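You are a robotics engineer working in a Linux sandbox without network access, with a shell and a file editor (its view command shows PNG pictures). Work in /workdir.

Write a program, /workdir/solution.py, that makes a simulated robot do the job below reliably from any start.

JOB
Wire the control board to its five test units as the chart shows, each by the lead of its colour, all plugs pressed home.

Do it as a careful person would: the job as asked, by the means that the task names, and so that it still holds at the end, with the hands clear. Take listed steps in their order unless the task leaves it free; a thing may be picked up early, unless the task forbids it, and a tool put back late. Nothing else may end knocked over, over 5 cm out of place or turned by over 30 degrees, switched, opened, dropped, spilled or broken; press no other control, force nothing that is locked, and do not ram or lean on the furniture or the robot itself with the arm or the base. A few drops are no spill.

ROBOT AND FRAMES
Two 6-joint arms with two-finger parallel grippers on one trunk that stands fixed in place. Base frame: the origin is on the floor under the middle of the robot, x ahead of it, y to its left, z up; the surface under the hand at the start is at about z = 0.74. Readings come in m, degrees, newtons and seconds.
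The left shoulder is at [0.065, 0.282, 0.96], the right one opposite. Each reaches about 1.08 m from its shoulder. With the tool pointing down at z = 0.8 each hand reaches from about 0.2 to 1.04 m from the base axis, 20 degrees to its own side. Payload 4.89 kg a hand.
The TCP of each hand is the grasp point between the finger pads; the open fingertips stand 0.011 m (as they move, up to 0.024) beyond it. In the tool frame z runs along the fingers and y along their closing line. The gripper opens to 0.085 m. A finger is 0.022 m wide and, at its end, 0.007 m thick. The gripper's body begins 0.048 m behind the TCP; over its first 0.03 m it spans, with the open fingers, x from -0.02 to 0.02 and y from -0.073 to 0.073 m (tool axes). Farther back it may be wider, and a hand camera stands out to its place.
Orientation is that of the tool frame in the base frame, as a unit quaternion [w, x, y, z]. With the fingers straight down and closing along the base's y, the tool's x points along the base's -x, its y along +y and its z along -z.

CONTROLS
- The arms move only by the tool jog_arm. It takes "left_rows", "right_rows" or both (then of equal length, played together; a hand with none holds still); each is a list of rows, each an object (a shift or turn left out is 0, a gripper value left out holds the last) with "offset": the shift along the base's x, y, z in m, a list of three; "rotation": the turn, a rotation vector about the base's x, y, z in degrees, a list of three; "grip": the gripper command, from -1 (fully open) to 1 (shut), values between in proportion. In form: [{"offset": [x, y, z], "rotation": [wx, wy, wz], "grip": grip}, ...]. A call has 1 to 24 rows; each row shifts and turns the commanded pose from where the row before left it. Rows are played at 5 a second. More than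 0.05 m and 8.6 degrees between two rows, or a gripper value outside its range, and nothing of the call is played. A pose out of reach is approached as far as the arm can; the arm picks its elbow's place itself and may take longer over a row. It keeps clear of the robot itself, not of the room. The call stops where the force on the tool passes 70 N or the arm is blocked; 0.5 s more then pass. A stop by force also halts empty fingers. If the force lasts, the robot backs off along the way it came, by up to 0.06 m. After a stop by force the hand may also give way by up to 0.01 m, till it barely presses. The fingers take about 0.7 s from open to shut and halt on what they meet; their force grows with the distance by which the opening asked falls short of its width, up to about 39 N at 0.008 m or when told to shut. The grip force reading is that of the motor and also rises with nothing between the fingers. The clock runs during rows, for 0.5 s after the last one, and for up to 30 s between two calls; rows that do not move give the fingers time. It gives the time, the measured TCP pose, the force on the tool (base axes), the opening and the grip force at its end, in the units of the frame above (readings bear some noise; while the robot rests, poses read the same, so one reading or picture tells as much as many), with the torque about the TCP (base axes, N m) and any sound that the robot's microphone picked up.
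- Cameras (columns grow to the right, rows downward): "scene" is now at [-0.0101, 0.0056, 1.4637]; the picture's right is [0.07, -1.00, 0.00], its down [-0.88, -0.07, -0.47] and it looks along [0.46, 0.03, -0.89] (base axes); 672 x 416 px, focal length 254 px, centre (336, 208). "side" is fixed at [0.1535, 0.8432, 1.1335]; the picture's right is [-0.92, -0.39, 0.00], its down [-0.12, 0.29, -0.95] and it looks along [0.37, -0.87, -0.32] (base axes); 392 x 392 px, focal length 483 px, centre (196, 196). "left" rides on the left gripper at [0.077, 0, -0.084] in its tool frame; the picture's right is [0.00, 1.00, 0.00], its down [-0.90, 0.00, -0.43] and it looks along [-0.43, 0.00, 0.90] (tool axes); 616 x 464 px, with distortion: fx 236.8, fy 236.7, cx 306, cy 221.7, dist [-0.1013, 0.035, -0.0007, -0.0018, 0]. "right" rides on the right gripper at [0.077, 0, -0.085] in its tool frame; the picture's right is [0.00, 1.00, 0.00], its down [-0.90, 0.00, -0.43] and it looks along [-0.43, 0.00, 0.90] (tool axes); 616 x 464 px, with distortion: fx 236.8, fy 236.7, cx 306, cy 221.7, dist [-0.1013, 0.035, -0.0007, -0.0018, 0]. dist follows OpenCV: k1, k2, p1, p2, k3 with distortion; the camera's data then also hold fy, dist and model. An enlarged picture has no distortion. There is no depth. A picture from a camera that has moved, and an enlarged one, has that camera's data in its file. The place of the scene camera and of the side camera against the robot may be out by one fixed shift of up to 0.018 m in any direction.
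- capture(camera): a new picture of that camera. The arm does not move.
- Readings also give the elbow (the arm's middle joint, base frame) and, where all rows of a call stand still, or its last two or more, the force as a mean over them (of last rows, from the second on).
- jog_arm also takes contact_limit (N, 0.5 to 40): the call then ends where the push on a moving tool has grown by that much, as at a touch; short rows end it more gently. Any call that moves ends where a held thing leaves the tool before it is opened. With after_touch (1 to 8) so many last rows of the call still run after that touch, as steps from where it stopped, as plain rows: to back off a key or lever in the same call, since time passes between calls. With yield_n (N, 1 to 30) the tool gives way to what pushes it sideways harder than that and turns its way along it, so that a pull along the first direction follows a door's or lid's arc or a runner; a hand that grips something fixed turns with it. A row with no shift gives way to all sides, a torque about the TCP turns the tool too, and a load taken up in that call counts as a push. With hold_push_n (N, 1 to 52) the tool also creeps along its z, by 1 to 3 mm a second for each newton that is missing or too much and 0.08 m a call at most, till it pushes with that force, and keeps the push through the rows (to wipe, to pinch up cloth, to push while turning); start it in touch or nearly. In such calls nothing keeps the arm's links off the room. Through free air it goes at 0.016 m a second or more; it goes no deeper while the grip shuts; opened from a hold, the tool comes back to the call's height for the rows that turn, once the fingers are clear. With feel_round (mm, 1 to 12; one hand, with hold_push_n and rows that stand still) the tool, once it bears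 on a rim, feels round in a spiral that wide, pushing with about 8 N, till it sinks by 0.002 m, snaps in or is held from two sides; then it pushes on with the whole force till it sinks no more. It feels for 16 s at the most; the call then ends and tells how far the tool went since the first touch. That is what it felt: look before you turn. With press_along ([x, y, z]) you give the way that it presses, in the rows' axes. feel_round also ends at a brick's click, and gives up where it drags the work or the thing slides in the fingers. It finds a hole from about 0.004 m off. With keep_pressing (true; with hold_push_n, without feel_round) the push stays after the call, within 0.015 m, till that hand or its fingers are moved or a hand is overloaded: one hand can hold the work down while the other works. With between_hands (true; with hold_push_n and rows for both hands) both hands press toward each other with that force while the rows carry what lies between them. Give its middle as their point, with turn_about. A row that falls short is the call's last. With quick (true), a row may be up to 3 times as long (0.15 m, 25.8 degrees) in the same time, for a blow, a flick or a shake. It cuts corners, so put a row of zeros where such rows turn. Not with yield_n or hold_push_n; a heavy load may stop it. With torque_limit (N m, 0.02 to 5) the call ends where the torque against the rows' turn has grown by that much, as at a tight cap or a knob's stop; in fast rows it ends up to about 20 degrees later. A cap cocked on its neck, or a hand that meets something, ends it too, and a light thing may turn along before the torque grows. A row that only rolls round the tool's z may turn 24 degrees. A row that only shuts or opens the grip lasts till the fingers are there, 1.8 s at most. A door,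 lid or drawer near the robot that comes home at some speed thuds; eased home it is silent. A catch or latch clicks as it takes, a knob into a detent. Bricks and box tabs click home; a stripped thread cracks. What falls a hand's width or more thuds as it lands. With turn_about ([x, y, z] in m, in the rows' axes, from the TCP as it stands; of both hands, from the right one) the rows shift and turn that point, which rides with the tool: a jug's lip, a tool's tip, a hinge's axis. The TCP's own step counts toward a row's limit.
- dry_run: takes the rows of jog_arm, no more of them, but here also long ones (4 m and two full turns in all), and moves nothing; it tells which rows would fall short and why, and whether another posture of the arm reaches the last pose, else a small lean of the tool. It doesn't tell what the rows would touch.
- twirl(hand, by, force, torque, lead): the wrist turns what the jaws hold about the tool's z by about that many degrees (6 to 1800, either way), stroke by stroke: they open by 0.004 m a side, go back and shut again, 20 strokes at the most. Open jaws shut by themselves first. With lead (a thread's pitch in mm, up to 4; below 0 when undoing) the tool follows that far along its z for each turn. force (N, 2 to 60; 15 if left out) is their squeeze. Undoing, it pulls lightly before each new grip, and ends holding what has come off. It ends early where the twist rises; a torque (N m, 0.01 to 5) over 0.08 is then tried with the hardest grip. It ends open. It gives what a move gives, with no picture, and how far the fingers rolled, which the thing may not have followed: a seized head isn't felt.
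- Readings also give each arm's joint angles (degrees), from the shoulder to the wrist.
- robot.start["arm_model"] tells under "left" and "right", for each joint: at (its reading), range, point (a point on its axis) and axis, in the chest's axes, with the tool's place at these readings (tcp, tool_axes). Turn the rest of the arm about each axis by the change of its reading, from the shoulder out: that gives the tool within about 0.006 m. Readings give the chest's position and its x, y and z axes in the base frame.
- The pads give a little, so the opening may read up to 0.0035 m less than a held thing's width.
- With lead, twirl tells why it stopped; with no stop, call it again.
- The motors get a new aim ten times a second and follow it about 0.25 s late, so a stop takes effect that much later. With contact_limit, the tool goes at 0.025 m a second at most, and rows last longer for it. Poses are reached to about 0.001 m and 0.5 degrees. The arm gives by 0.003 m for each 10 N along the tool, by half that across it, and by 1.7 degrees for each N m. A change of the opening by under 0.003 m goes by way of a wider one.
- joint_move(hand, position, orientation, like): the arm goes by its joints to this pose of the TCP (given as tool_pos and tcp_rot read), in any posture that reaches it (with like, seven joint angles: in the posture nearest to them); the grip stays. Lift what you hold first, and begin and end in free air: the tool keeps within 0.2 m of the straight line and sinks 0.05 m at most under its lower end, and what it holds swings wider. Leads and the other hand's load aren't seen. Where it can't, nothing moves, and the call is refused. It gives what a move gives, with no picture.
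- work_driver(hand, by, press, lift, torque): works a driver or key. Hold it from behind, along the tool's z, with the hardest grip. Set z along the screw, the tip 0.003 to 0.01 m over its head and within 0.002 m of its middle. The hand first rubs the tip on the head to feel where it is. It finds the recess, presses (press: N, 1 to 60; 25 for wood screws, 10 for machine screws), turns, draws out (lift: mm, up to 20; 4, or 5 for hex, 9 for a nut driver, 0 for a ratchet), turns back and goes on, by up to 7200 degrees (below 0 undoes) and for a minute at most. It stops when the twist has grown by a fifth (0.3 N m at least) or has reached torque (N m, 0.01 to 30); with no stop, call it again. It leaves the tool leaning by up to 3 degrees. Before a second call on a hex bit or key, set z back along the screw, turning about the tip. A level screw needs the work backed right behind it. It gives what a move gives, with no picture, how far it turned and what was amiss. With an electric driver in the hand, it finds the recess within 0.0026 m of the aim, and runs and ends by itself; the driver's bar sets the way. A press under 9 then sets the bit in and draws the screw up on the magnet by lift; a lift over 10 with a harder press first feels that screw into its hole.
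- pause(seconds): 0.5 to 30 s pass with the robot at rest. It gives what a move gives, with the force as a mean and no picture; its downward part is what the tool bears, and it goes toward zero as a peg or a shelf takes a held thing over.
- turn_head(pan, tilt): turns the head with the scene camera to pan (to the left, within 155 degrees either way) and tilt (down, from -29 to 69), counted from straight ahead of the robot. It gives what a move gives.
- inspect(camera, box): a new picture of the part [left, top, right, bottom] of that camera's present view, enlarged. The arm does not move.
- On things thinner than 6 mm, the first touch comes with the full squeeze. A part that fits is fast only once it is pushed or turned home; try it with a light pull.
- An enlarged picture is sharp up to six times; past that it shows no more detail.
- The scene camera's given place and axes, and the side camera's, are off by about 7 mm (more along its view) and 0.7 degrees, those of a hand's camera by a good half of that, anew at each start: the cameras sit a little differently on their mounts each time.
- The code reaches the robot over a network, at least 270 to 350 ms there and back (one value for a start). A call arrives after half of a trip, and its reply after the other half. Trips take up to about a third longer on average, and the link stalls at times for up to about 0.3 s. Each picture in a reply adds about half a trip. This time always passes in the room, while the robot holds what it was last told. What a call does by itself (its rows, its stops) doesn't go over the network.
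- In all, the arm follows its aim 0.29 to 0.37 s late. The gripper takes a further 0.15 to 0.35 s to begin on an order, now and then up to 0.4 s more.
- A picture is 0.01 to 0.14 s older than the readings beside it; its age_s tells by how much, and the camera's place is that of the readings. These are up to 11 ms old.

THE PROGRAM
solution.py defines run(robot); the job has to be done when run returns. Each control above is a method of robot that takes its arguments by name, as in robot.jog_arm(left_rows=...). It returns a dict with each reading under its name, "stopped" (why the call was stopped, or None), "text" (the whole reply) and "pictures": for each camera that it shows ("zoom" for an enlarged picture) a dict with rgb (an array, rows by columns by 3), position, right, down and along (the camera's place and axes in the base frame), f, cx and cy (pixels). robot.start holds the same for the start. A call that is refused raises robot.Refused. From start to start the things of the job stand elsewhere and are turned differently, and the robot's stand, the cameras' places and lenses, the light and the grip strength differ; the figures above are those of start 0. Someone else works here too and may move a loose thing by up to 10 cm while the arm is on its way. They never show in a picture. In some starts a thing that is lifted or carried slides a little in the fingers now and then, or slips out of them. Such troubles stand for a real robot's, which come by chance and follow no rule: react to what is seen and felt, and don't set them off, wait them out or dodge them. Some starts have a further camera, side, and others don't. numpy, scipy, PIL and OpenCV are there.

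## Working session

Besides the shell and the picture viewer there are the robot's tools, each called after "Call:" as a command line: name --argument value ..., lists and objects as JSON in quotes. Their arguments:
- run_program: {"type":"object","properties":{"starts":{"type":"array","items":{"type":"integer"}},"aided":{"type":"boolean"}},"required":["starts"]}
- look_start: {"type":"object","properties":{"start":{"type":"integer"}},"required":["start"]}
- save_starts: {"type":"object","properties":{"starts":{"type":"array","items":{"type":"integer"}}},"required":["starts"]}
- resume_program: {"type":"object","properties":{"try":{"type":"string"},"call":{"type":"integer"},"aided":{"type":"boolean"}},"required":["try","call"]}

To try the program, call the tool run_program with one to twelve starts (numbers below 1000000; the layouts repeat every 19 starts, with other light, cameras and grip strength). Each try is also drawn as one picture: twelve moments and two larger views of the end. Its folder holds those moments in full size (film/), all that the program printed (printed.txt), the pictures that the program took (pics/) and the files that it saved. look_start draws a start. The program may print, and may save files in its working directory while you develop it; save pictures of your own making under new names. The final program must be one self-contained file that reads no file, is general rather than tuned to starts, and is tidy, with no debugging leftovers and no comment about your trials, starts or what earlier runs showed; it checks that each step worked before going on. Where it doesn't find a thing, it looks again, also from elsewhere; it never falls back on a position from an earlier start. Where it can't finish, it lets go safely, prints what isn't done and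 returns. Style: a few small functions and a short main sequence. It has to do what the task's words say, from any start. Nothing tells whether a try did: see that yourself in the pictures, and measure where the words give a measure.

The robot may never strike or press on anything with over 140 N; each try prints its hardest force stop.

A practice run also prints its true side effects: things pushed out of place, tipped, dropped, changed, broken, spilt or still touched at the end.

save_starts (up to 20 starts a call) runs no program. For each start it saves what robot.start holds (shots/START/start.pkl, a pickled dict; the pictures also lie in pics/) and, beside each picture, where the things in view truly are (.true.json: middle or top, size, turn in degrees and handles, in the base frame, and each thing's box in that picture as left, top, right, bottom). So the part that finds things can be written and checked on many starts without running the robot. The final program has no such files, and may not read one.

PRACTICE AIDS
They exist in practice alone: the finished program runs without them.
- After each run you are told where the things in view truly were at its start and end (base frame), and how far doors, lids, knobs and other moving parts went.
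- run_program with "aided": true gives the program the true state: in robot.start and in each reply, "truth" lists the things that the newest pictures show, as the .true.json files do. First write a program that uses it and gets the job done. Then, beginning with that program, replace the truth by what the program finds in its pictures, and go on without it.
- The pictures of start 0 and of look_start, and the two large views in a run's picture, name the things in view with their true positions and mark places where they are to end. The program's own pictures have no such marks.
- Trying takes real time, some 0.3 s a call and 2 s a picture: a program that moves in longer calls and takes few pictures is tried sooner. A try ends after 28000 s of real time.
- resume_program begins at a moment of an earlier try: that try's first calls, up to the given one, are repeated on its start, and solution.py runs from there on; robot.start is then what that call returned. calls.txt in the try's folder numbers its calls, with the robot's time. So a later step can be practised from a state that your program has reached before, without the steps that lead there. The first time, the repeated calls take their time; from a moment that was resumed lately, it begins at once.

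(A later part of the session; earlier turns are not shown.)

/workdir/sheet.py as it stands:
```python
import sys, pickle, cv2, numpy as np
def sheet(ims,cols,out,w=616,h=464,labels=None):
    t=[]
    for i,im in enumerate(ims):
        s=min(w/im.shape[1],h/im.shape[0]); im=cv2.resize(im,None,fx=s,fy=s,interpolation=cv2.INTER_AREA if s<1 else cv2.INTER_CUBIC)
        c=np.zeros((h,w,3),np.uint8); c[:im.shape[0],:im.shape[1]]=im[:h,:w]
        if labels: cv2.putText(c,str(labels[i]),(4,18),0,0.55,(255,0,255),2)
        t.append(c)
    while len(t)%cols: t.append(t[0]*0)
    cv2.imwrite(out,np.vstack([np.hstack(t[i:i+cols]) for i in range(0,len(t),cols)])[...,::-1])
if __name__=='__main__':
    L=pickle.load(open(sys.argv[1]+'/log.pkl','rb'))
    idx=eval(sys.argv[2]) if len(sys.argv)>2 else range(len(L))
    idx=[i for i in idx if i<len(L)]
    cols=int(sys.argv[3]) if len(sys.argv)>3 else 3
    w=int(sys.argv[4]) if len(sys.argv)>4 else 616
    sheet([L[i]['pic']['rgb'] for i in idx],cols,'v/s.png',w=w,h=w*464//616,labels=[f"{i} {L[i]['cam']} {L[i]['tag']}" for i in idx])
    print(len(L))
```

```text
truly, at the start (base frame, m): brown lead middle [0.365, -0.16, 0.743]; brown plug middle [0.367, -0.05, 0.746], turned -16.0 degrees; brown plug middle [0.414, -0.063, 0.746], turned -15.0 degrees; red lead middle [0.294, -0.22, 0.743]; red plug middle [0.284, -0.111, 0.746], turned -7.0 degrees; red plug middle [0.329, -0.118, 0.746], turned -10.0 degrees; yellow lead middle [0.39, 0.2, 0.743]; yellow plug middle [0.35, 0.301, 0.746], turned 9.0 degrees; yellow plug middle [0.398, 0.308, 0.746], turned 9.0 degrees; white lead middle [0.424, 0.116, 0.744]; white plug middle [0.383, 0.216, 0.746], turned 12.0 degrees; white plug middle [0.43, 0.226, 0.746], turned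 12.0 degrees; blue lead middle [0.302, -0.037, 0.743]; blue plug middle [0.296, 0.062, 0.746], turned -19.0 degrees; blue plug middle [0.342, 0.046, 0.746], turned -19.0 degrees; wiring chart middle [0.718, -0.072, 0.873], turned -88.0 degrees
truly, at the end (base frame, m): brown lead middle [0.365, -0.16, 0.743]; brown plug middle [0.367, -0.05, 0.746], turned -16.0 degrees; brown plug middle [0.414, -0.063, 0.746], turned -15.0 degrees; red lead middle [0.294, -0.22, 0.743]; red plug middle [0.284, -0.111, 0.746], turned -7.0 degrees; red plug middle [0.329, -0.118, 0.746], turned -10.0 degrees; yellow lead middle [0.39, 0.2, 0.743]; yellow plug middle [0.35, 0.301, 0.746], turned 9.0 degrees; yellow plug middle [0.398, 0.308, 0.746], turned 9.0 degrees; white lead middle [0.424, 0.116, 0.744]; white plug middle [0.383, 0.216, 0.746], turned 12.0 degrees; white plug middle [0.43, 0.226, 0.746], turned 12.0 degrees; blue lead middle [0.302, -0.037, 0.743]; blue plug middle [0.296, 0.062, 0.746], turned -19.0 degrees; blue plug middle [0.342, 0.046, 0.746], turned -19.0 degrees; frame wheel middle [0.44, 0.43, 0.769], turned -90.0 degrees
 pose from here)', 'truth': [{'name': 'brown lead', 'centre': [0.365, -0.16, 0.743], 'corners': [[0.333, -0.223, 0.742], [0.368, -0.231, 0.742], [0.408, -0.083, 0.746], [0.362, -0.07, 0.746]], 'top_z': 0.746}, {'name': 'brown plug', 'centre': [0.367, -0.05, 0.746], 'size': [0.016, 0.013, 0.042], 'yaw': -16.0, 'tilt': 90, 'foot_top_z': [0.74, 0.753]}, {'name': 'brown plug', 'centre': [0.414, -0.063, 0.746], 'size': [0.016, 0.013, 0.042], 'yaw': -15.0, 'tilt': 90, 'foot_top_z': [0.74, 0.753]}, {'name': 'red lead', 'centre': [0.294, -0.22, 0.743], 'corners': [[0.268, -0.284, 0.742], [0.308, -0.292, 0.742], [0.325, -0.138, 0.746], [0.281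, -0.131, 0.746]], 'top_z': 0.746}, {'name': 'red plug', 'centre': [0.284, -0.111, 0.746], 'size': [0.016, 0.013, 0.042], 'yaw': -7.0, 'tilt': 90, 'foot_top_z': [0.74, 0.753]}, {'name': 'red plug', 'centre': [0.329, -0.118, 0.746], 'size': [0.016, 0.013, 0.042], 'yaw': -10.0, 'tilt': 90, 'foot_top_z': [0.74, 0.753]}, {'name': 'yellow lead', 'centre': [0.39, 0.2, 0.743], 'corners': [[0.353, 0.281, 0.746], [0.381, 0.129, 0.742], [0.415, 0.134, 0.742], [0.401, 0.288, 0.746]], 'top_z': 0.746}, {'name': 'yellow plug', 'centre': [0.35, 0.301, 0.746], 'size': [0.013, 0.013, 0.042], 'yaw': 9.0, 'tilt': 90, 'foot_top_z': [0.74, 0.753]}, {'name': 'yellow plug', 'centre': [0.398, 0.308, 0.746], 'size': [0.013, 0.013, 0.042], 'yaw': 9.0, 'tilt': 90, 'foot_top_z': [0.74, 0.753]}, {'name': 'white lead', 'centre': [0.424, 0.116, 0.744], 'corners': [[0.387, 0.196, 0.746], [0.419, 0.044, 0.742], [0.454, 0.053, 0.742], [0.434, 0.206, 0.746]], 'top_z': 0.746}, {'name': 'white plug', 'centre': [0.383, 0.216, 0.746], 'size': [0.013, 0.013, 0.042], 'yaw': 12.0, 'tilt': 90, 'foot_top_z': [0.74, 0.753]}, {'name': 'white plug', 'centre': [0.43, 0.226, 0.746], 'size': [0.013, 0.013, 0.042], 'yaw': 12.0, 'tilt': 90, 'foot_top_z': [0.74, 0.753]}, {'name': 'blue lead', 'centre': [0.302, -0.037, 0.743], 'corners': [[0.29, 0.043, 0.746], [0.284, -0.086, 0.742], [0.346, -0.084, 0.742], [0.335, 0.027, 0.746]], 'top_z': 0.746}, {'name': 'blue plug', 'centre': [0.296, 0.062, 0.746], 'size': [0.013, 0.013, 0.042], 'yaw': -19.0, 'tilt': 90, 'foot_top_z': [0.74, 0.753]}, {'name': 'blue plug', 'centre': [0.342, 0.046, 0.746], 'size': [0.013, 0.013, 0.042], 'yaw': -19.0, 'tilt': 90, 'foot_top_z': [0.74, 0.753]}, {'name': 'frame wheel', 'centre': [0.44, 0.43, 0.769], 'size': [0.029, 0.05, 0.05], 'yaw': -90.0, 'tilt':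 0, 'foot_top_z': [0.744, 0.794]}], 'pictures': {}}

start 12: the program ran to its end; ended at 48 s after 34 calls; force stops 0; side effects: none; picture: runs/007_start12/film.png
truly, at the start (base frame, m): brown lead middle [0.313, -0.11, 0.747]; brown plug middle [0.309, -0.003, 0.747], turned -10.0 degrees; brown plug middle [0.356, -0.011, 0.747], turned -10.0 degrees; red lead middle [0.304, -0.254, 0.743]; red plug middle [0.294, -0.145, 0.746], turned -8.0 degrees; red plug middle [0.342, -0.152, 0.746], turned -8.0 degrees; yellow lead middle [0.321, 0.229, 0.743]; yellow plug middle [0.313, 0.337, 0.746], turned -8.0 degrees; yellow plug middle [0.36, 0.33, 0.746], turned -9.0 degrees; white lead middle [0.352, 0.042, 0.744]; white plug middle [0.322, 0.092, 0.746], turned 19.0 degrees; white plug middle [0.368, 0.108, 0.746], turned 19.0 degrees; blue lead middle [0.229, -0.107, 0.743]; blue plug middle [0.225, 0.002, 0.746], turned -11.0 degrees; blue plug middle [0.272, -0.007, 0.746], turned -11.0 degrees; wiring chart middle [0.723, -0.007, 0.873], turned -91.0 degrees
truly, at the end (base frame, m): brown lead middle [0.313, -0.11, 0.747]; brown plug middle [0.309, -0.003, 0.747], turned -10.0 degrees; brown plug middle [0.356, -0.011, 0.747], turned -10.0 degrees; red lead middle [0.304, -0.254, 0.743]; red plug middle [0.294, -0.145, 0.746], turned -8.0 degrees; red plug middle [0.342, -0.152, 0.746], turned -8.0 degrees; yellow lead middle [0.321, 0.229, 0.743]; yellow plug middle [0.313, 0.337, 0.746], turned -8.0 degrees; yellow plug middle [0.36, 0.33, 0.746], turned -9.0 degrees; white lead middle [0.352, 0.042, 0.744]; white plug middle [0.322, 0.092, 0.746], turned 19.0 degrees; white plug middle [0.368, 0.108, 0.746], turned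 19.0 degrees; blue lead middle [0.229, -0.107, 0.743]; blue plug middle [0.225, 0.002, 0.746], turned -11.0 degrees; blue plug middle [0.272, -0.007, 0.746], turned -11.0 degrees; frame wheel middle [0.39, 0.43, 0.769], turned -90.0 degrees
from here)', 'truth': [{'name': 'brown lead', 'centre': [0.313, -0.11, 0.747], 'corners': [[0.281, -0.17, 0.747], [0.325, -0.175, 0.756], [0.353, -0.031, 0.746], [0.306, -0.023, 0.746]], 'top_z': 0.757}, {'name': 'brown plug', 'centre': [0.309, -0.003, 0.747], 'size': [0.016, 0.013, 0.042], 'yaw': -10.0, 'tilt': 90, 'foot_top_z': [0.74, 0.753]}, {'name': 'brown plug', 'centre': [0.356, -0.011, 0.747], 'size': [0.016, 0.013, 0.042], 'yaw': -10.0, 'tilt': 90, 'foot_top_z': [0.74, 0.753]}, {'name': 'red lead', 'centre': [0.304, -0.254, 0.743], 'corners': [[0.276, -0.318, 0.742], [0.316, -0.325, 0.742], [0.339, -0.171, 0.746], [0.292, -0.165, 0.746]], 'top_z': 0.746}, {'name': 'red plug', 'centre': [0.294, -0.145, 0.746], 'size': [0.016, 0.013, 0.042], 'yaw': -8.0, 'tilt': 90, 'foot_top_z': [0.74, 0.753]}, {'name': 'red plug', 'centre': [0.342, -0.152, 0.746], 'size': [0.016, 0.013, 0.042], 'yaw': -8.0, 'tilt': 90, 'foot_top_z': [0.74, 0.753]}, {'name': 'yellow lead', 'centre': [0.321, 0.229, 0.743], 'corners': [[0.291, 0.164, 0.742], [0.325, 0.158, 0.742], [0.357, 0.31, 0.746], [0.31, 0.317, 0.746]], 'top_z': 0.746}, {'name': 'yellow plug', 'centre': [0.313, 0.337, 0.746], 'size': [0.013, 0.013, 0.042], 'yaw': -8.0, 'tilt': 90, 'foot_top_z': [0.74, 0.753]}, {'name': 'yellow plug', 'centre': [0.36, 0.33, 0.746], 'size': [0.013, 0.013, 0.042], 'yaw': -9.0, 'tilt': 90, 'foot_top_z': [0.74, 0.753]}, {'name': 'white lead', 'centre': [0.352, 0.042, 0.744], 'corners': [[0.276, 0.043, 0.742], [0.274, 0.026, 0.742], [0.4, 0.018, 0.745], [0.414,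 0.086, 0.747]], 'top_z': 0.747}, {'name': 'white plug', 'centre': [0.322, 0.092, 0.746], 'size': [0.013, 0.013, 0.042], 'yaw': 19.0, 'tilt': 90, 'foot_top_z': [0.74, 0.753]}, {'name': 'white plug', 'centre': [0.368, 0.108, 0.746], 'size': [0.013, 0.013, 0.042], 'yaw': 19.0, 'tilt': 90, 'foot_top_z': [0.74, 0.753]}, {'name': 'blue lead', 'centre': [0.229, -0.107, 0.743], 'corners': [[0.202, -0.172, 0.742], [0.236, -0.177, 0.742], [0.268, -0.027, 0.746], [0.221, -0.018, 0.746]], 'top_z': 0.746}, {'name': 'blue plug', 'centre': [0.225, 0.002, 0.746], 'size': [0.013, 0.013, 0.042], 'yaw': -11.0, 'tilt': 90, 'foot_top_z': [0.74, 0.753]}, {'name': 'blue plug', 'centre': [0.272, -0.007, 0.746], 'size': [0.013, 0.013, 0.042], 'yaw': -11.0, 'tilt': 90, 'foot_top_z': [0.74, 0.753]}, {'name': 'frame wheel', 'centre': [0.39, 0.43, 0.769], 'size': [0.029, 0.05, 0.05], 'yaw': -90.0, 'tilt': 0, 'foot_top_z': [0.744, 0.794]}], 'pictures': {}}
```

```bash
cd /workdir; ls runs; d=$(ls -d runs/* | tail -1); echo $d;  cat $d/printed.txt | cut -c1-700; python3 sheet.py $d "range(20)" 4 480
```

```text
002_start0
003_start0
004_start0
005_start0
006_start0
007_start1
007_start10
007_start11
007_start12
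007_start2
007_start3
007_start4
007_start5
007_start6
007_start7
007_start8
007_start9
runs/007_start9
t 3.0 left [0.3288, 0.4194, 1.1487] [0.001, 0.0, 1.0, 0.0] F [-0.7, 0.2, 0.0] T [-0.01, 0.01, 0.0] gap 0.0855 0.0 q [-29.9, -36.0, 0.0, 113.2, 77.3, 89.9, -29.9] stop None
t 3.0 right [0.3307, -0.4505, 1.2498] [0.001, 0.0, 1.0, 0.0] F [0.3, -0.1, 0.0] T [0.03, 0.02, 0.0] gap 0.0852 0.1 q [-36.0, -30.9, 0.0, 95.7, 64.9, 89.9, -36.0] stop None
['stopped', 'text', 'time_s', 'left_tool_pos', 'left_tcp_rot', 'left_force', 'left_torque', 'left_finger_gap', 'left_grasp_force', 'left_joint angles', 'left_elbow', 'right_tool_pos', 'right_tcp_rot', 'right_force', 'right_torque', 'right_finger_gap', 'right_grasp_force', 'right_joint angles', 'right_elbow', 'chest position', 'chest axes', 'head pan, tilt', 'truth', 'pictures'] []
t 8.8 left [0.4301, 0.0299, 1.0001] [-0.13, 0.0, 0.991, 0.002] F [-0.2, -0.3, -0.1] T [0.0, 0.02, 0.04] gap 0.0855 0.1 q [28.8, 13.1, 0.0, 94.3, 94.0, 83.0, 28.0] stop None
t 11.6 left [0.4735, 0.2007, 0.8818] [-0.001, 0.001, 1.0, -0.003] F [-0.7, -0.1, -0.2] T [0.0, -0.02, 0.02] gap 0.0855 0.1 q [11.1, 7.1, 0.0, 124.0, 131.1, 89.6, 11.1] stop None
t 15.0 left [0.4768, 0.0196, 0.8694] [0.0, 0.574, 0.819, 0.002] F [0.1, 0.9, -0.3] T [-0.01, 0.03, 0.03] gap 0.0855 0.1 q [30.5, 21.4, 0.0, 107.1, 128.5, 90.2, -39.6] stop None
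t 18.5 left [0.4755, 0.0193, 0.871] [0.002, 0.001, 1.0, -0.001] F [0.0, -0.3, 0.8] T [-0.01, 0.01, -0.01] gap 0.0855 0.0 q [30.6, 21.2, 0.0, 107.3, 128.7, 90.0, 30.5] stop None
t 21.9 left [0.4757, 0.0205, 0.8694] [0.001, -0.574, 0.819, 0.001] F [0.0, 0.6, -0.1] T [0.0, -0.02, -0.02] gap 0.0855 0.0 q [30.5, 21.3, 0.0, 107.2, 128.5, 90.2, 100.6] stop None
t 25.3 left [0.4728, -0.1799, 0.8798] [-0.002, -0.001, 1.0, 0.0] F [0.0, -0.2, 0.0] T [0.0, -0.03, 0.04] gap 0.0855 0.0 q [44.8, 38.3, 0.0, 77.6, 115.8, 89.9, 45.0] stop None
t 27.7 left [0.37, -0.0985, 0.8998] [-0.129, -0.002, 0.992, 0.001] F [0.2, -0.4, 0.4] T [0.02, -0.01, 0.04] gap 0.0855 0.2 q [42.3, 25.6, 0.0, 93.5, 107.9, 80.2, 41.5] stop None
t 30.9 left [0.3711, 0.1977, 0.9023] [-0.133, 0.002, 0.991, -0.003] F [-0.4, -0.4, 0.7] T [0.0, -0.01, 0.0] gap 0.0855 0.1 q [12.6, -0.6, 0.0, 125.4, 110.0, 86.4, 11.9] stop None
t 35.5 left [0.3843, 0.2068, 0.8296] [-0.114, 0.732, 0.659, 0.131] F [0.0, -0.3, 0.6] T [0.03, 0.02, -0.01] gap 0.0426 0.0 q [25.1, 9.7, 0.0, 132.8, 136.0, 108.9, -69.8] stop None
t 37.7 left [0.2844, 0.2169, 0.831] [-0.115, 0.732, 0.659, 0.128] F [-0.6, 0.4, 0.7] T [0.01, 0.06, 0.01] gap 0.0426 0.0 q [30.8, -0.8, 0.0, 143.4, 134.0, 108.0, -63.8] stop None
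t 41.0 left [0.3815, -0.0714, 0.8298] [-0.107, 0.771, 0.613, 0.135] F [0.2, 0.3, 0.5] T [0.0, -0.01, 0.0] gap 0.0426 0.0 q [50.1, 32.2, 0.0, 95.8, 115.7, 105.8, -51.2] stop None
t 43.2 left [0.2765, -0.0477, 0.8317] [-0.106, 0.771, 0.613, 0.135] F [-0.1, -0.9, 0.4] T [-0.01, 0.01, 0.02] gap 0.0426 0.0 q [56.9, 24.8, 0.0, 107.2, 118.0, 104.2, -44.4] stop None
t 45.7 left [0.2824, 0.0963, 0.8311] [-0.142, 0.591, 0.787, 0.104] F [0.7, 0.1, 0.3] T [-0.01, 0.01, -0.02] gap 0.0426 0.1 q [42.2, 12.5, 0.0, 124.6, 119.5, 100.3, -30.1] stop None
t 47.9 left [0.1892, 0.0671, 0.8324] [-0.139, 0.593, 0.787, 0.103] F [-0.4, -0.1, -1.5] T [0.0, -0.01, 0.01] gap 0.0426 0.0 q [53.6, 10.2, 0.0, 126.7, 118.1, 96.7, -19.3] stop None
{'stopped': None, 'text': 'left hand would fall short: row 2, 3 (row 2: the arm would meet the other arm; short by 0.23 m and 0.0 degrees; no clear posture reaches the last pose from here)', 'left hand would fall short': 'row 2, 3 (row 2: the arm would meet the other arm; short by 0.23 m and 0.0 degrees; no clear posture reaches the last pose from here)', 'truth': [{'name': 'brown lead', 'centre': [0.323, -0.196, 0.743], 'corners': [[0.292, -0.262, 0.742], [0.327, -0.267, 0.742], [0.365, -0.118, 0.746], [0.318, -0.107, 0.746]], 'top_z': 0.746}, {'name': 'brown plug', 'centre': [0.322, -0.088, 0.746], 'size': [0.016, 0.013, 0.042], 'yaw': -13.0, 'tilt': 90, 'foot_top_z': [0.74, 0.753]}, {'nam
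17
```

View /workdir/v/s.png

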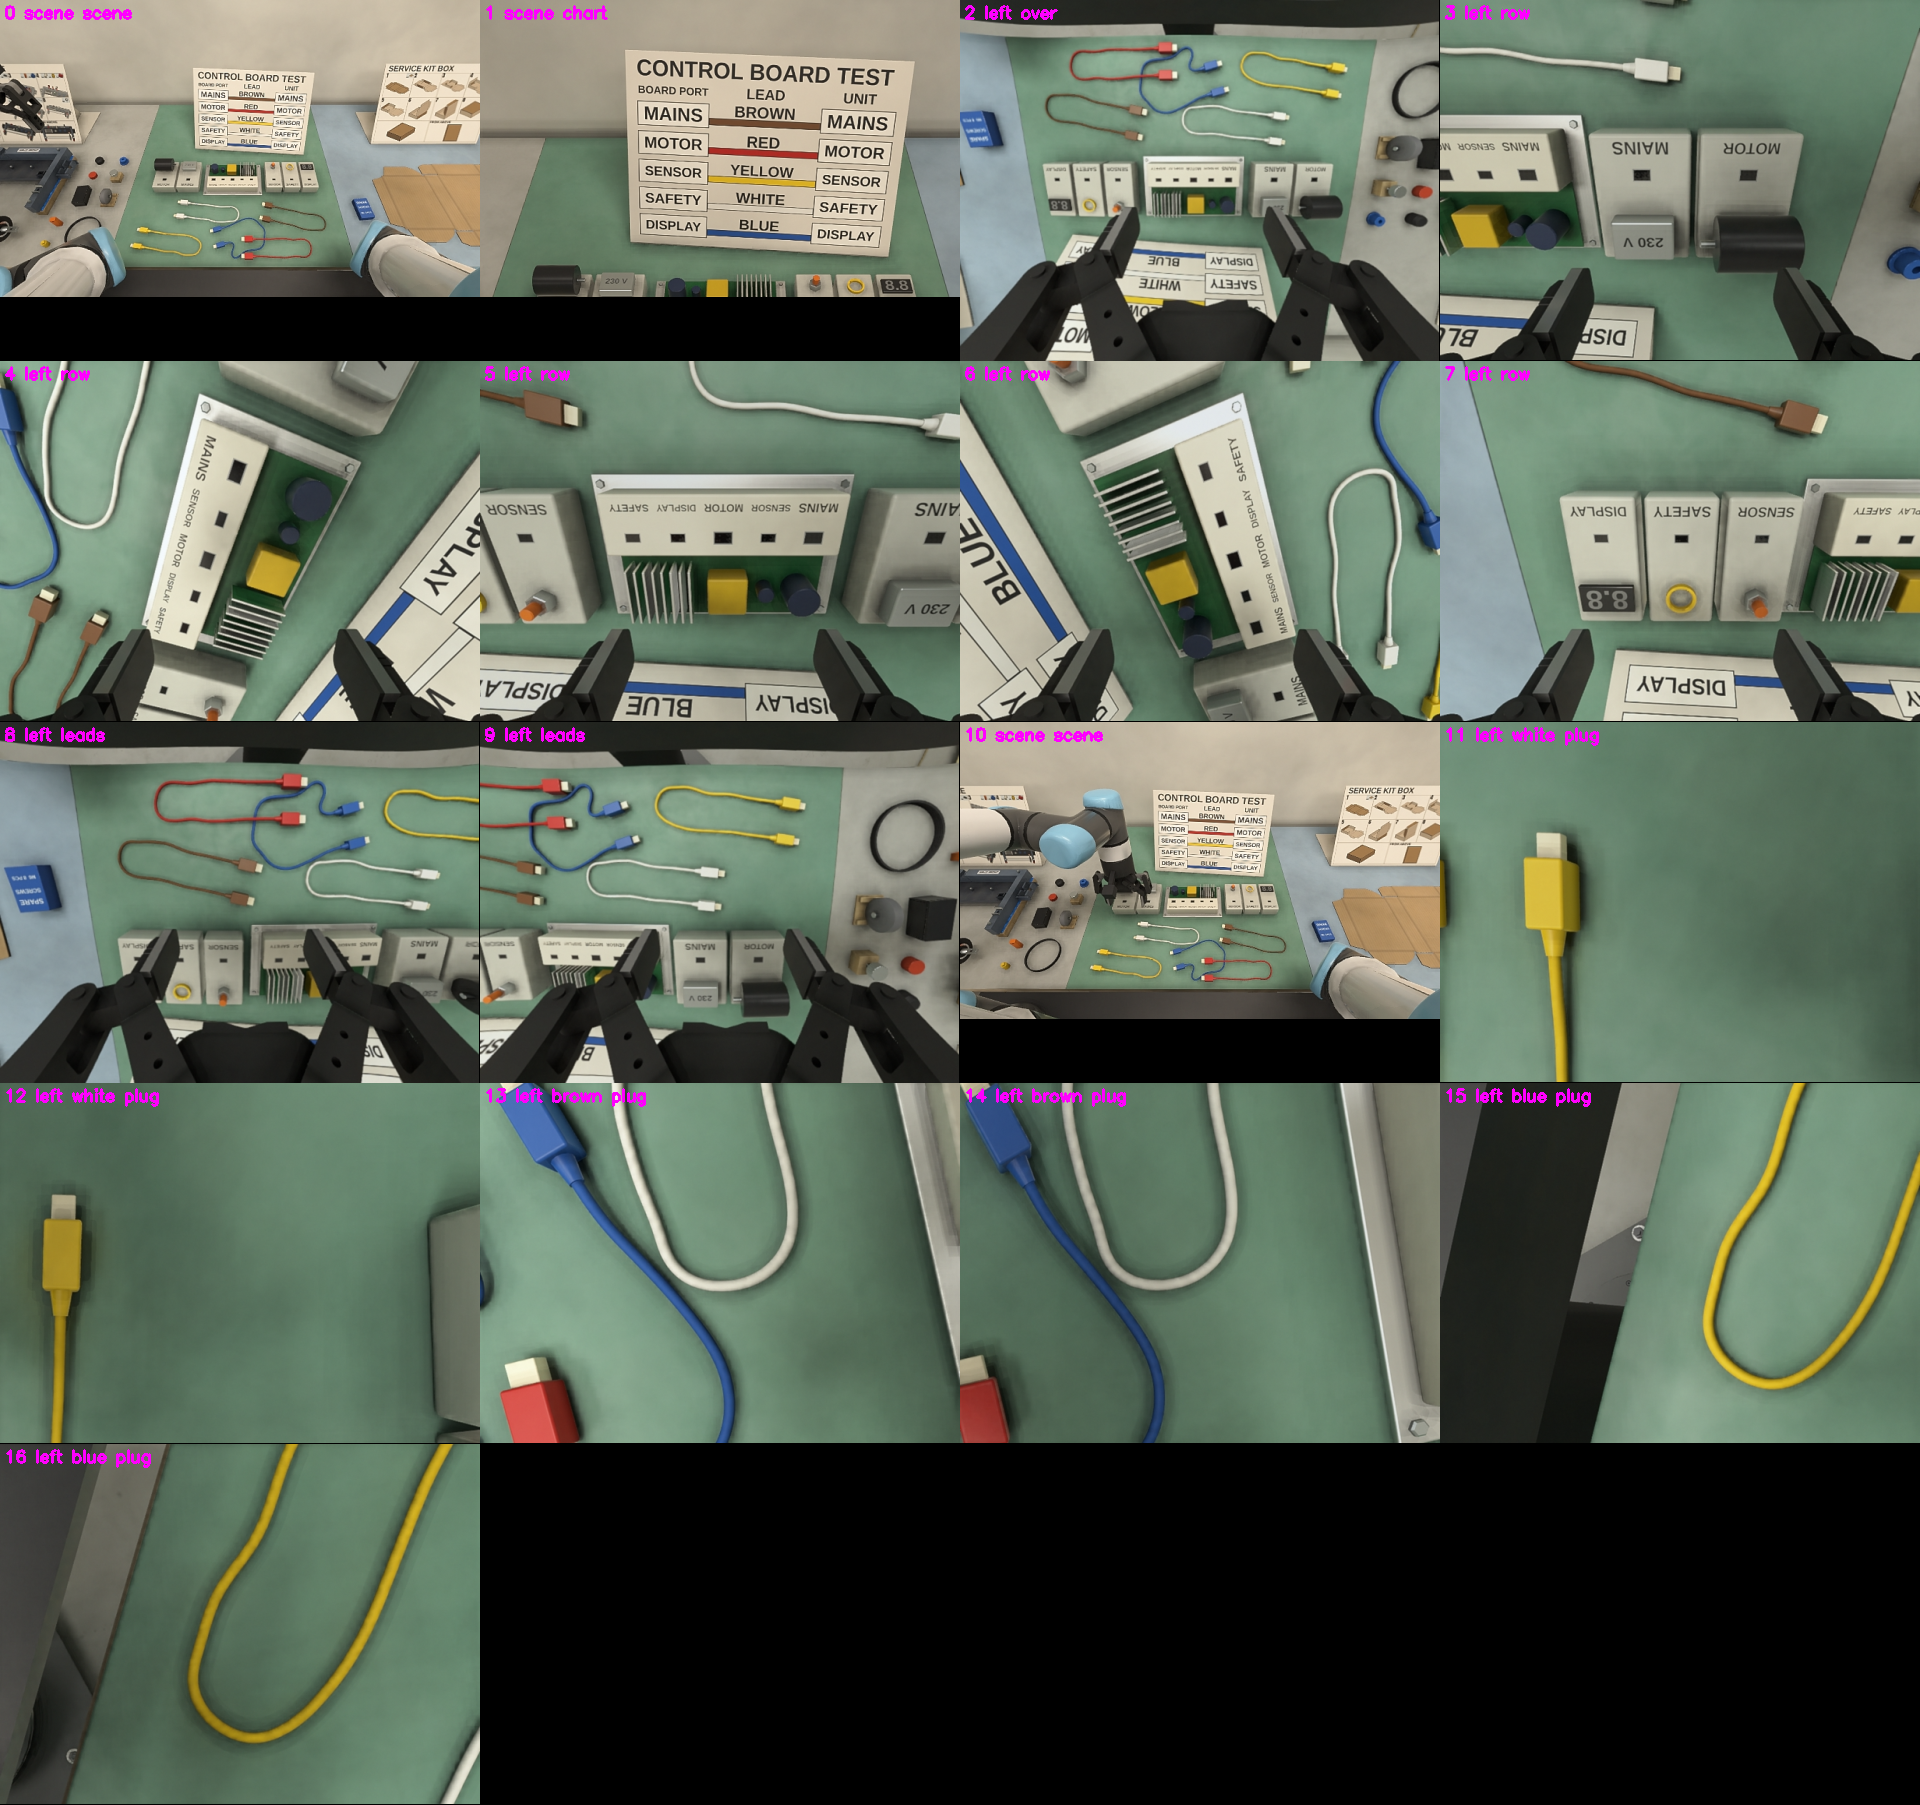

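```bash
cd /workdir && ls && cat lib0.py && cat exp1.py && cat exp.py && cat sheet.py && cat tri.py && cat ik.py
```

```text
cal0.pkl
chk.py
chk2.py
exp.py
exp1.py
ik.py
lib0.py
meas.py
mont.py
pics
runs
sheet.py
shots
solution.py
start0
tri.py
v
import numpy as np, pickle, os, time
from scipy.spatial.transform import Rotation as R
LOG=[]
def pose(r,h):
    q=r[h+'_tcp_rot']; return np.array(r[h+'_tool_pos']), R.from_quat([q[1],q[2],q[3],q[0]])
DOWN=R.from_quat([0,1,0,0])
def ori(yaw,tilt):
    return R.from_euler('z',yaw,degrees=True)*R.from_euler('y',-tilt,degrees=True)*DOWN
def brief(r,h):
    print('t',r['time_s'],h,r[h+'_tool_pos'],r[h+'_tcp_rot'],'F',r[h+'_force'],'T',r[h+'_torque'],'gap',r[h+'_finger_gap'],r[h+'_grasp_force'],'q',r[h+'_joint angles'],'stop',r['stopped'])
    known=('time_s','left_','right_','chest','head pan','left joints','right joints')
    for l in r['text'].split('\n'):
        if not l.startswith(known): print('   |',l)
class B:
    def __init__(s,robot): s.robot=robot; s.r=robot.start
    def jog(s,h,rows,**k):
        while rows:
            s.r=s.robot.jog_arm(**{h+'_rows':rows[:24]},**k); rows=rows[24:]
            brief(s.r,h)
        return s.r
    def go(s,h,p,rot,grip=None,step=0.04,hold=0,**k):
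        p0,r0=pose(s.r,h)
        d=np.array(p)-p0; w=(rot*r0.inv()).as_rotvec(degrees=True)
        n=int(max(1,np.ceil(np.linalg.norm(d)/step),np.ceil(np.linalg.norm(w)/8)))
        rows=[{'offset':list(d/n),'rotation':list(w/n)} for i in range(n)]+[{}]*hold
        if grip is not None: rows[0]['grip']=grip
        return s.jog(h,rows,**k)
    def shot(s,cam,box=None,tag=''):
        z=s.robot.capture(camera=cam) if box is None else s.robot.inspect(camera=cam,box=box)
        p=z['pictures'][cam if box is None else 'zoom']
        LOG.append(dict(tag=tag,cam=cam,box=box,pic=p,r={k:v for k,v in s.r.items() if k!='pictures'},truth=z.get('truth'),keys=list(z)))
        pickle.dump(LOG,open('log.pkl','wb'))
        return z
def fine(b,h,p,rot,n=3,**k):
    for i in range(n):
        b.go(h,p,rot,hold=2,**k)
        p0,r0=pose(b.r,h)
        e=np.linalg.norm(p0-p); a=np.degrees((rot*r0.inv()).magnitude())
        print('      err',((p0-p)*1e3).round(1),round(a,2))
        if e<0.0003 and a<0.3: break
def pick(b,h,c,yaw):
    a=np.radians(yaw+90); u=np.array([np.cos(a),np.sin(a),0])
    rot=ori(yaw-90,-45)
    p=np.array([c[0],c[1],0.7655])+u*(0.0015-0.0144)
    b.go(h,p+[0,0,0.05],rot,grip=0.25)
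    fine(b,h,p+[0,0,0.015],rot)
    b.shot(h,[206,130,406,280],'pre')
    fine(b,h,p,rot)
    b.jog(h,[{'grip':1},{},{}])
    b.shot(h,[236,170,376,275],'held')
    return p,rot
def truth(z,name):
    for t in z['truth']:
        if name in t['name']: print(t)
def run(robot):
    b=B(robot); h='left'
    pl,_=pose(b.r,'left'); pr,_=pose(b.r,'right')
    dl=(np.array([0.33,0.42,1.15])-pl)/10; dr=(np.array([0.33,-0.45,1.25])-pr)/10
    b.r=robot.jog_arm(left_rows=[{'offset':list(dl)}]*10,right_rows=[{'offset':list(dr)}]*10)
    brief(b.r,'left');brief(b.r,'right')
    b.r=robot.turn_head(pan=0,tilt=50); print(list(b.r), list(b.r.get('pictures',{})))
    p=b.shot('scene',tag='scene')['pictures']['scene']
    X=np.array([[x,y,z] for x,z in((0.55,0.74),(0.85,1.02)) for y in(-0.35,0.4)])-p['position']
    u=p['cx']+p['f']*(X@p['right'])/(X@p['along']); v=p['cy']+p['f']*(X@p['down'])/(X@p['along'])
    b.shot('scene',[int(u.min()),int(v.min()),int(u.max()),int(v.max())],'chart')
    b.go(h,[0.43,0.03,1.0],ori(0,-15),hold=1)
    b.shot(h,None,'over')
    for p,yaw,tilt in [([0.475,0.2,0.88],0,0),([0.475,0.02,0.87],-70,0),([0.475,0.02,0.87],0,0),([0.475,0.02,0.87],70,0),([0.475,-0.18,0.88],0,0)]:
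        b.go(h,p,ori(yaw,tilt),hold=1)
        b.shot(h,[106,40,506,340],'row')
    for y in (-0.1,0.2):
        b.go(h,[0.37,y,0.9],ori(0,-15),hold=1)
        b.shot(h,None,'leads')
    T=b.shot('scene',tag='scene')['truth']
    for name in ('white plug','brown plug','blue plug'):
        t=[t for t in b.robot.start['truth'] if t['name']==name][0]
        a=np.radians(t['yaw']+90); u=np.array([np.cos(a),np.sin(a),0]); w=np.array([-u[1],u[0],0])
        for s in (-1,1):
            b.go(h,np.array(t['centre'])+[0,0,0.085]+w*0.05*s+u*0.03,ori(t['yaw']-90,-20),hold=1,grip=0)
            b.shot(h,[206+s*70,100,406+s*70,250],name)
    z=robot.dry_run(left_rows=[{'offset':[0,-0.1,0]},{'offset':[-0.2,-0.25,0.1]},{'offset':[0,-1,0]}]); print(z)
import sys, pickle, cv2, numpy as np
def sheet(ims,cols,out,w=616,h=464,labels=None):
    t=[]
    for i,im in enumerate(ims):
        s=min(w/im.shape[1],h/im.shape[0]); im=cv2.resize(im,None,fx=s,fy=s,interpolation=cv2.INTER_AREA if s<1 else cv2.INTER_CUBIC)
        c=np.zeros((h,w,3),np.uint8); c[:im.shape[0],:im.shape[1]]=im[:h,:w]
        if labels: cv2.putText(c,str(labels[i]),(4,18),0,0.55,(255,0,255),2)
        t.append(c)
    while len(t)%cols: t.append(t[0]*0)
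    cv2.imwrite(out,np.vstack([np.hstack(t[i:i+cols]) for i in range(0,len(t),cols)])[...,::-1])
if __name__=='__main__':
    L=pickle.load(open(sys.argv[1]+'/log.pkl','rb'))
    idx=eval(sys.argv[2]) if len(sys.argv)>2 else range(len(L))
    idx=[i for i in idx if i<len(L)]
    cols=int(sys.argv[3]) if len(sys.argv)>3 else 3
    w=int(sys.argv[4]) if len(sys.argv)>4 else 616
    sheet([L[i]['pic']['rgb'] for i in idx],cols,'v/s.png',w=w,h=w*464//616,labels=[f"{i} {L[i]['cam']} {L[i]['tag']}" for i in idx])
    print(len(L))
import pickle, numpy as np, cv2
from scipy.optimize import least_squares
from scipy.spatial.transform import Rotation as R
L=pickle.load(open('runs/003_start0/log.pkl','rb'))
def proj(p,X):
    d=np.asarray(X)-p['position']; return np.stack([p['cx']+p['f']*(d@p['right'])/(d@p['along']),p['cy']+p['f']*(d@p['down'])/(d@p['along'])],-1)
# manual: index: socket -> px (sheet coords minus tile origin)
man={1:{'b4':(233,277),'b3':(290,277),'b2':(347,277),'b1':(404,277),'b0':(461,277),'sen':(99,277)},
2:{'b0':(1014-616,134),'b1':(975-616,194),'b2':(943-616,246),'b3':(914-616,291),'b4':(888-616,331),'sen':(838-616,411)},
3:{'sen':(1405-1232,58),'b4':(1500-1232,207),'b3':(1531-1232,257),'b2':(1559-1232,301),'b1':(1583-1232,340),'b0':(1605-1232,375),'mai':(1655-1232,453)},
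4:{'sen':(78,693-464),'b4':(225,693-464),'b3':(287,693-464),'b2':(349,693-464),'b1':(411,693-464),'b0':(474,693-464)},
5:{'b4':(822-616,654-464),'b3':(899-616,654-464),'b2':(977-616,654-464),'b1':(1055-616,654-464),'b0':(1132-616,654-464),'sen':(637-616,654-464)},
6:{'dis':(1351-1232,660-464),'saf':(1494-1232,659-464),'sen':(1638-1232,658-464),'b4':(1823-1232,657-464)},
7:{'dis':(169,1203-928),'saf':(274,1203-928),'sen':(379,1203-928),'b4':(513,1204-928),'b3':(569,1204-928)},
8:{'b2':(642-616,1202-928),'b1':(698-616,1202-928),'b0':(755-616,1202-928),'mai':(907-616,1202-928),'mot':(1050-616,1201-928)},
9:{'b0':(1313-1232,1116-928),'mai':(1520-1232,1117-928),'mot':(1714-1232,1118-928)}}
obs=[]
for i,m in man.items():
    g=cv2.cvtColor(L[i]['pic']['rgb'],cv2.COLOR_RGB2GRAY).astype(float)
    for k,(u,v) in m.items():
        a,b=22,(14 if i not in(2,3) else 20)
        if i in (2,3): a=20
        u0,v0=max(u-a,0),max(v-b,0)
        w=g[v0:v+b+1,u0:u+a+1]; bg=np.percentile(w,70); lo=g[v-1:v+2,u-2:u+3].mean()
        al=np.clip((bg-w)/(bg-lo),0,1)
        n,lab=cv2.connectedComponents((al>0.4).astype(np.uint8)); mk=cv2.dilate((lab==lab[v-v0,u-u0]).astype(np.uint8),np.ones((3,3)))
        al=np.clip(al*1.5-0.15,0,1)*mk; yy,xx=np.mgrid[:w.shape[0],:w.shape[1]]
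        obs.append((i,k,u0+(al*xx).sum()/al.sum(),v0+(al*yy).sum()/al.sum()))
names=sorted({o[1] for o in obs})
def res(x,off=0.5):
    X=x[6:].reshape(-1,3); r=[]
    for i,k,u,v in obs:
        p=L[i]['pic']; M=np.stack([p['right'],p['down'],p['along']],1)
        M2=M@R.from_rotvec(x[3:6]).as_matrix(); c=p['position']+M@x[:3]
        d=M2.T@(X[names.index(k)]-c)
        r+=[p['cx']+p['f']*d[0]/d[2]-u-off,p['cy']+p['f']*d[1]/d[2]-v-off]
    return np.array(r)
for off in (0,0.5):
    s=least_squares(res,np.r_[np.zeros(6),np.tile([0.45,0,0.775],len(names))],args=(off,),loss='soft_l1',f_scale=0.3)
    print(off,'rms',np.sqrt(np.mean(s.fun**2)),'t mm',s.x[:3]*1e3,'r deg',np.degrees(s.x[3:6]))
    C=np.linalg.inv(s.jac.T@s.jac)*np.mean(s.fun**2); print('sd',np.sqrt(np.diag(C))[:9]*1e3)
    for n,X in zip(names,s.x[6:].reshape(-1,3)): print(n,X.round(5))
print(s.fun.round(2))
for l in L[:10]:
    q=l['r']['right_tcp_rot']; Rt=R.from_quat([q[1],q[2],q[3],q[0]]).as_matrix(); p=l['pic']
    print(Rt.T@(p['position']-l['r']['right_tool_pos']),Rt.T@p['along'],Rt.T@p['right'],p['f'],p['cx'],p['cy'])
pickle.dump(s.x,open('cal0.pkl','wb'))
import pickle, numpy as np, json
from scipy.spatial.transform import Rotation as R
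from lib0 import ori
np.set_printoptions(precision=3,suppress=True,linewidth=200)
d=pickle.load(open('shots/0/start.pkl','rb'))
J=[0,1,3,4,5,6]
def fk(m,q):
    Rm=np.eye(3); t=np.array(d['chest position']); pts=[];ax=[]
    for k,j in enumerate(J):
        a=np.array(m['axis'][j]);p=np.array(m['point'][j])
        pts.append(Rm@p+t);ax.append(Rm@a)
        r=R.from_rotvec(a/np.linalg.norm(a)*np.radians(q[k]-m['at'][j])).as_matrix()
        t=t+Rm@(p-r@p); Rm=Rm@r
    return Rm@m['tcp']+t,Rm@np.array(m['tool_axes']).T,np.array(pts),np.array(ax)
def ik(m,p,yaw,tilt):
    q=np.array(m['at'])[J]; p0=np.array(m['tcp'])+d['chest position']
    for s in list(np.linspace(0,1,15))+[1]*6:
        P=p0+(p-p0)*s; Rt=ori(yaw*s,tilt*s).as_matrix()
        t,Rm,pts,ax=fk(m,q)
        e=np.r_[P-t,R.from_matrix(Rt@Rm.T).as_rotvec()]
        Jm=np.vstack([np.cross(ax,t-pts).T,ax.T])
        q=q+np.degrees(np.linalg.solve(Jm.T@Jm+1e-4*np.eye(6),Jm.T@e))
    t,Rm,pts,ax=fk(m,q)
    rg=np.array(m['range'])[J]
    ok=np.linalg.norm(t-p)<0.002 and (q>rg[:,0]+2).all() and (q<rg[:,1]-2).all()
    return ok,q,pts
if __name__=='__main__':
  for h in('left','right'):
    m=d['arm_model'][h]
    print(h)
    for x in (0.45,0.5):
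      for y in (0.28,0.17,0.0,-0.18,-0.29):
        for tilt in (45,35):
            ok,q,pts=ik(m,np.array([x-0.02,y,0.803]),0,tilt); print('ins',x,y,tilt,ok,q.round(),pts[3],pts[5])
    for s in (0,1,6,7,9,13,15,16,2):
        for t in json.load(open(f'shots/{s}/pics/000_scene.true.json'))['things']:
            if t['name'] in('red plug','yellow plug'):
                a=np.radians(t['yaw']+90); p=np.array(t['centre'])+[-0.015*np.cos(a),-0.015*np.sin(a),0.019]
                ok,q,pts=ik(m,p,t['yaw']-90,-45); print(s,t['name'],t['centre'],t['yaw'],ok,q.round(),pts[3],pts[5])
```

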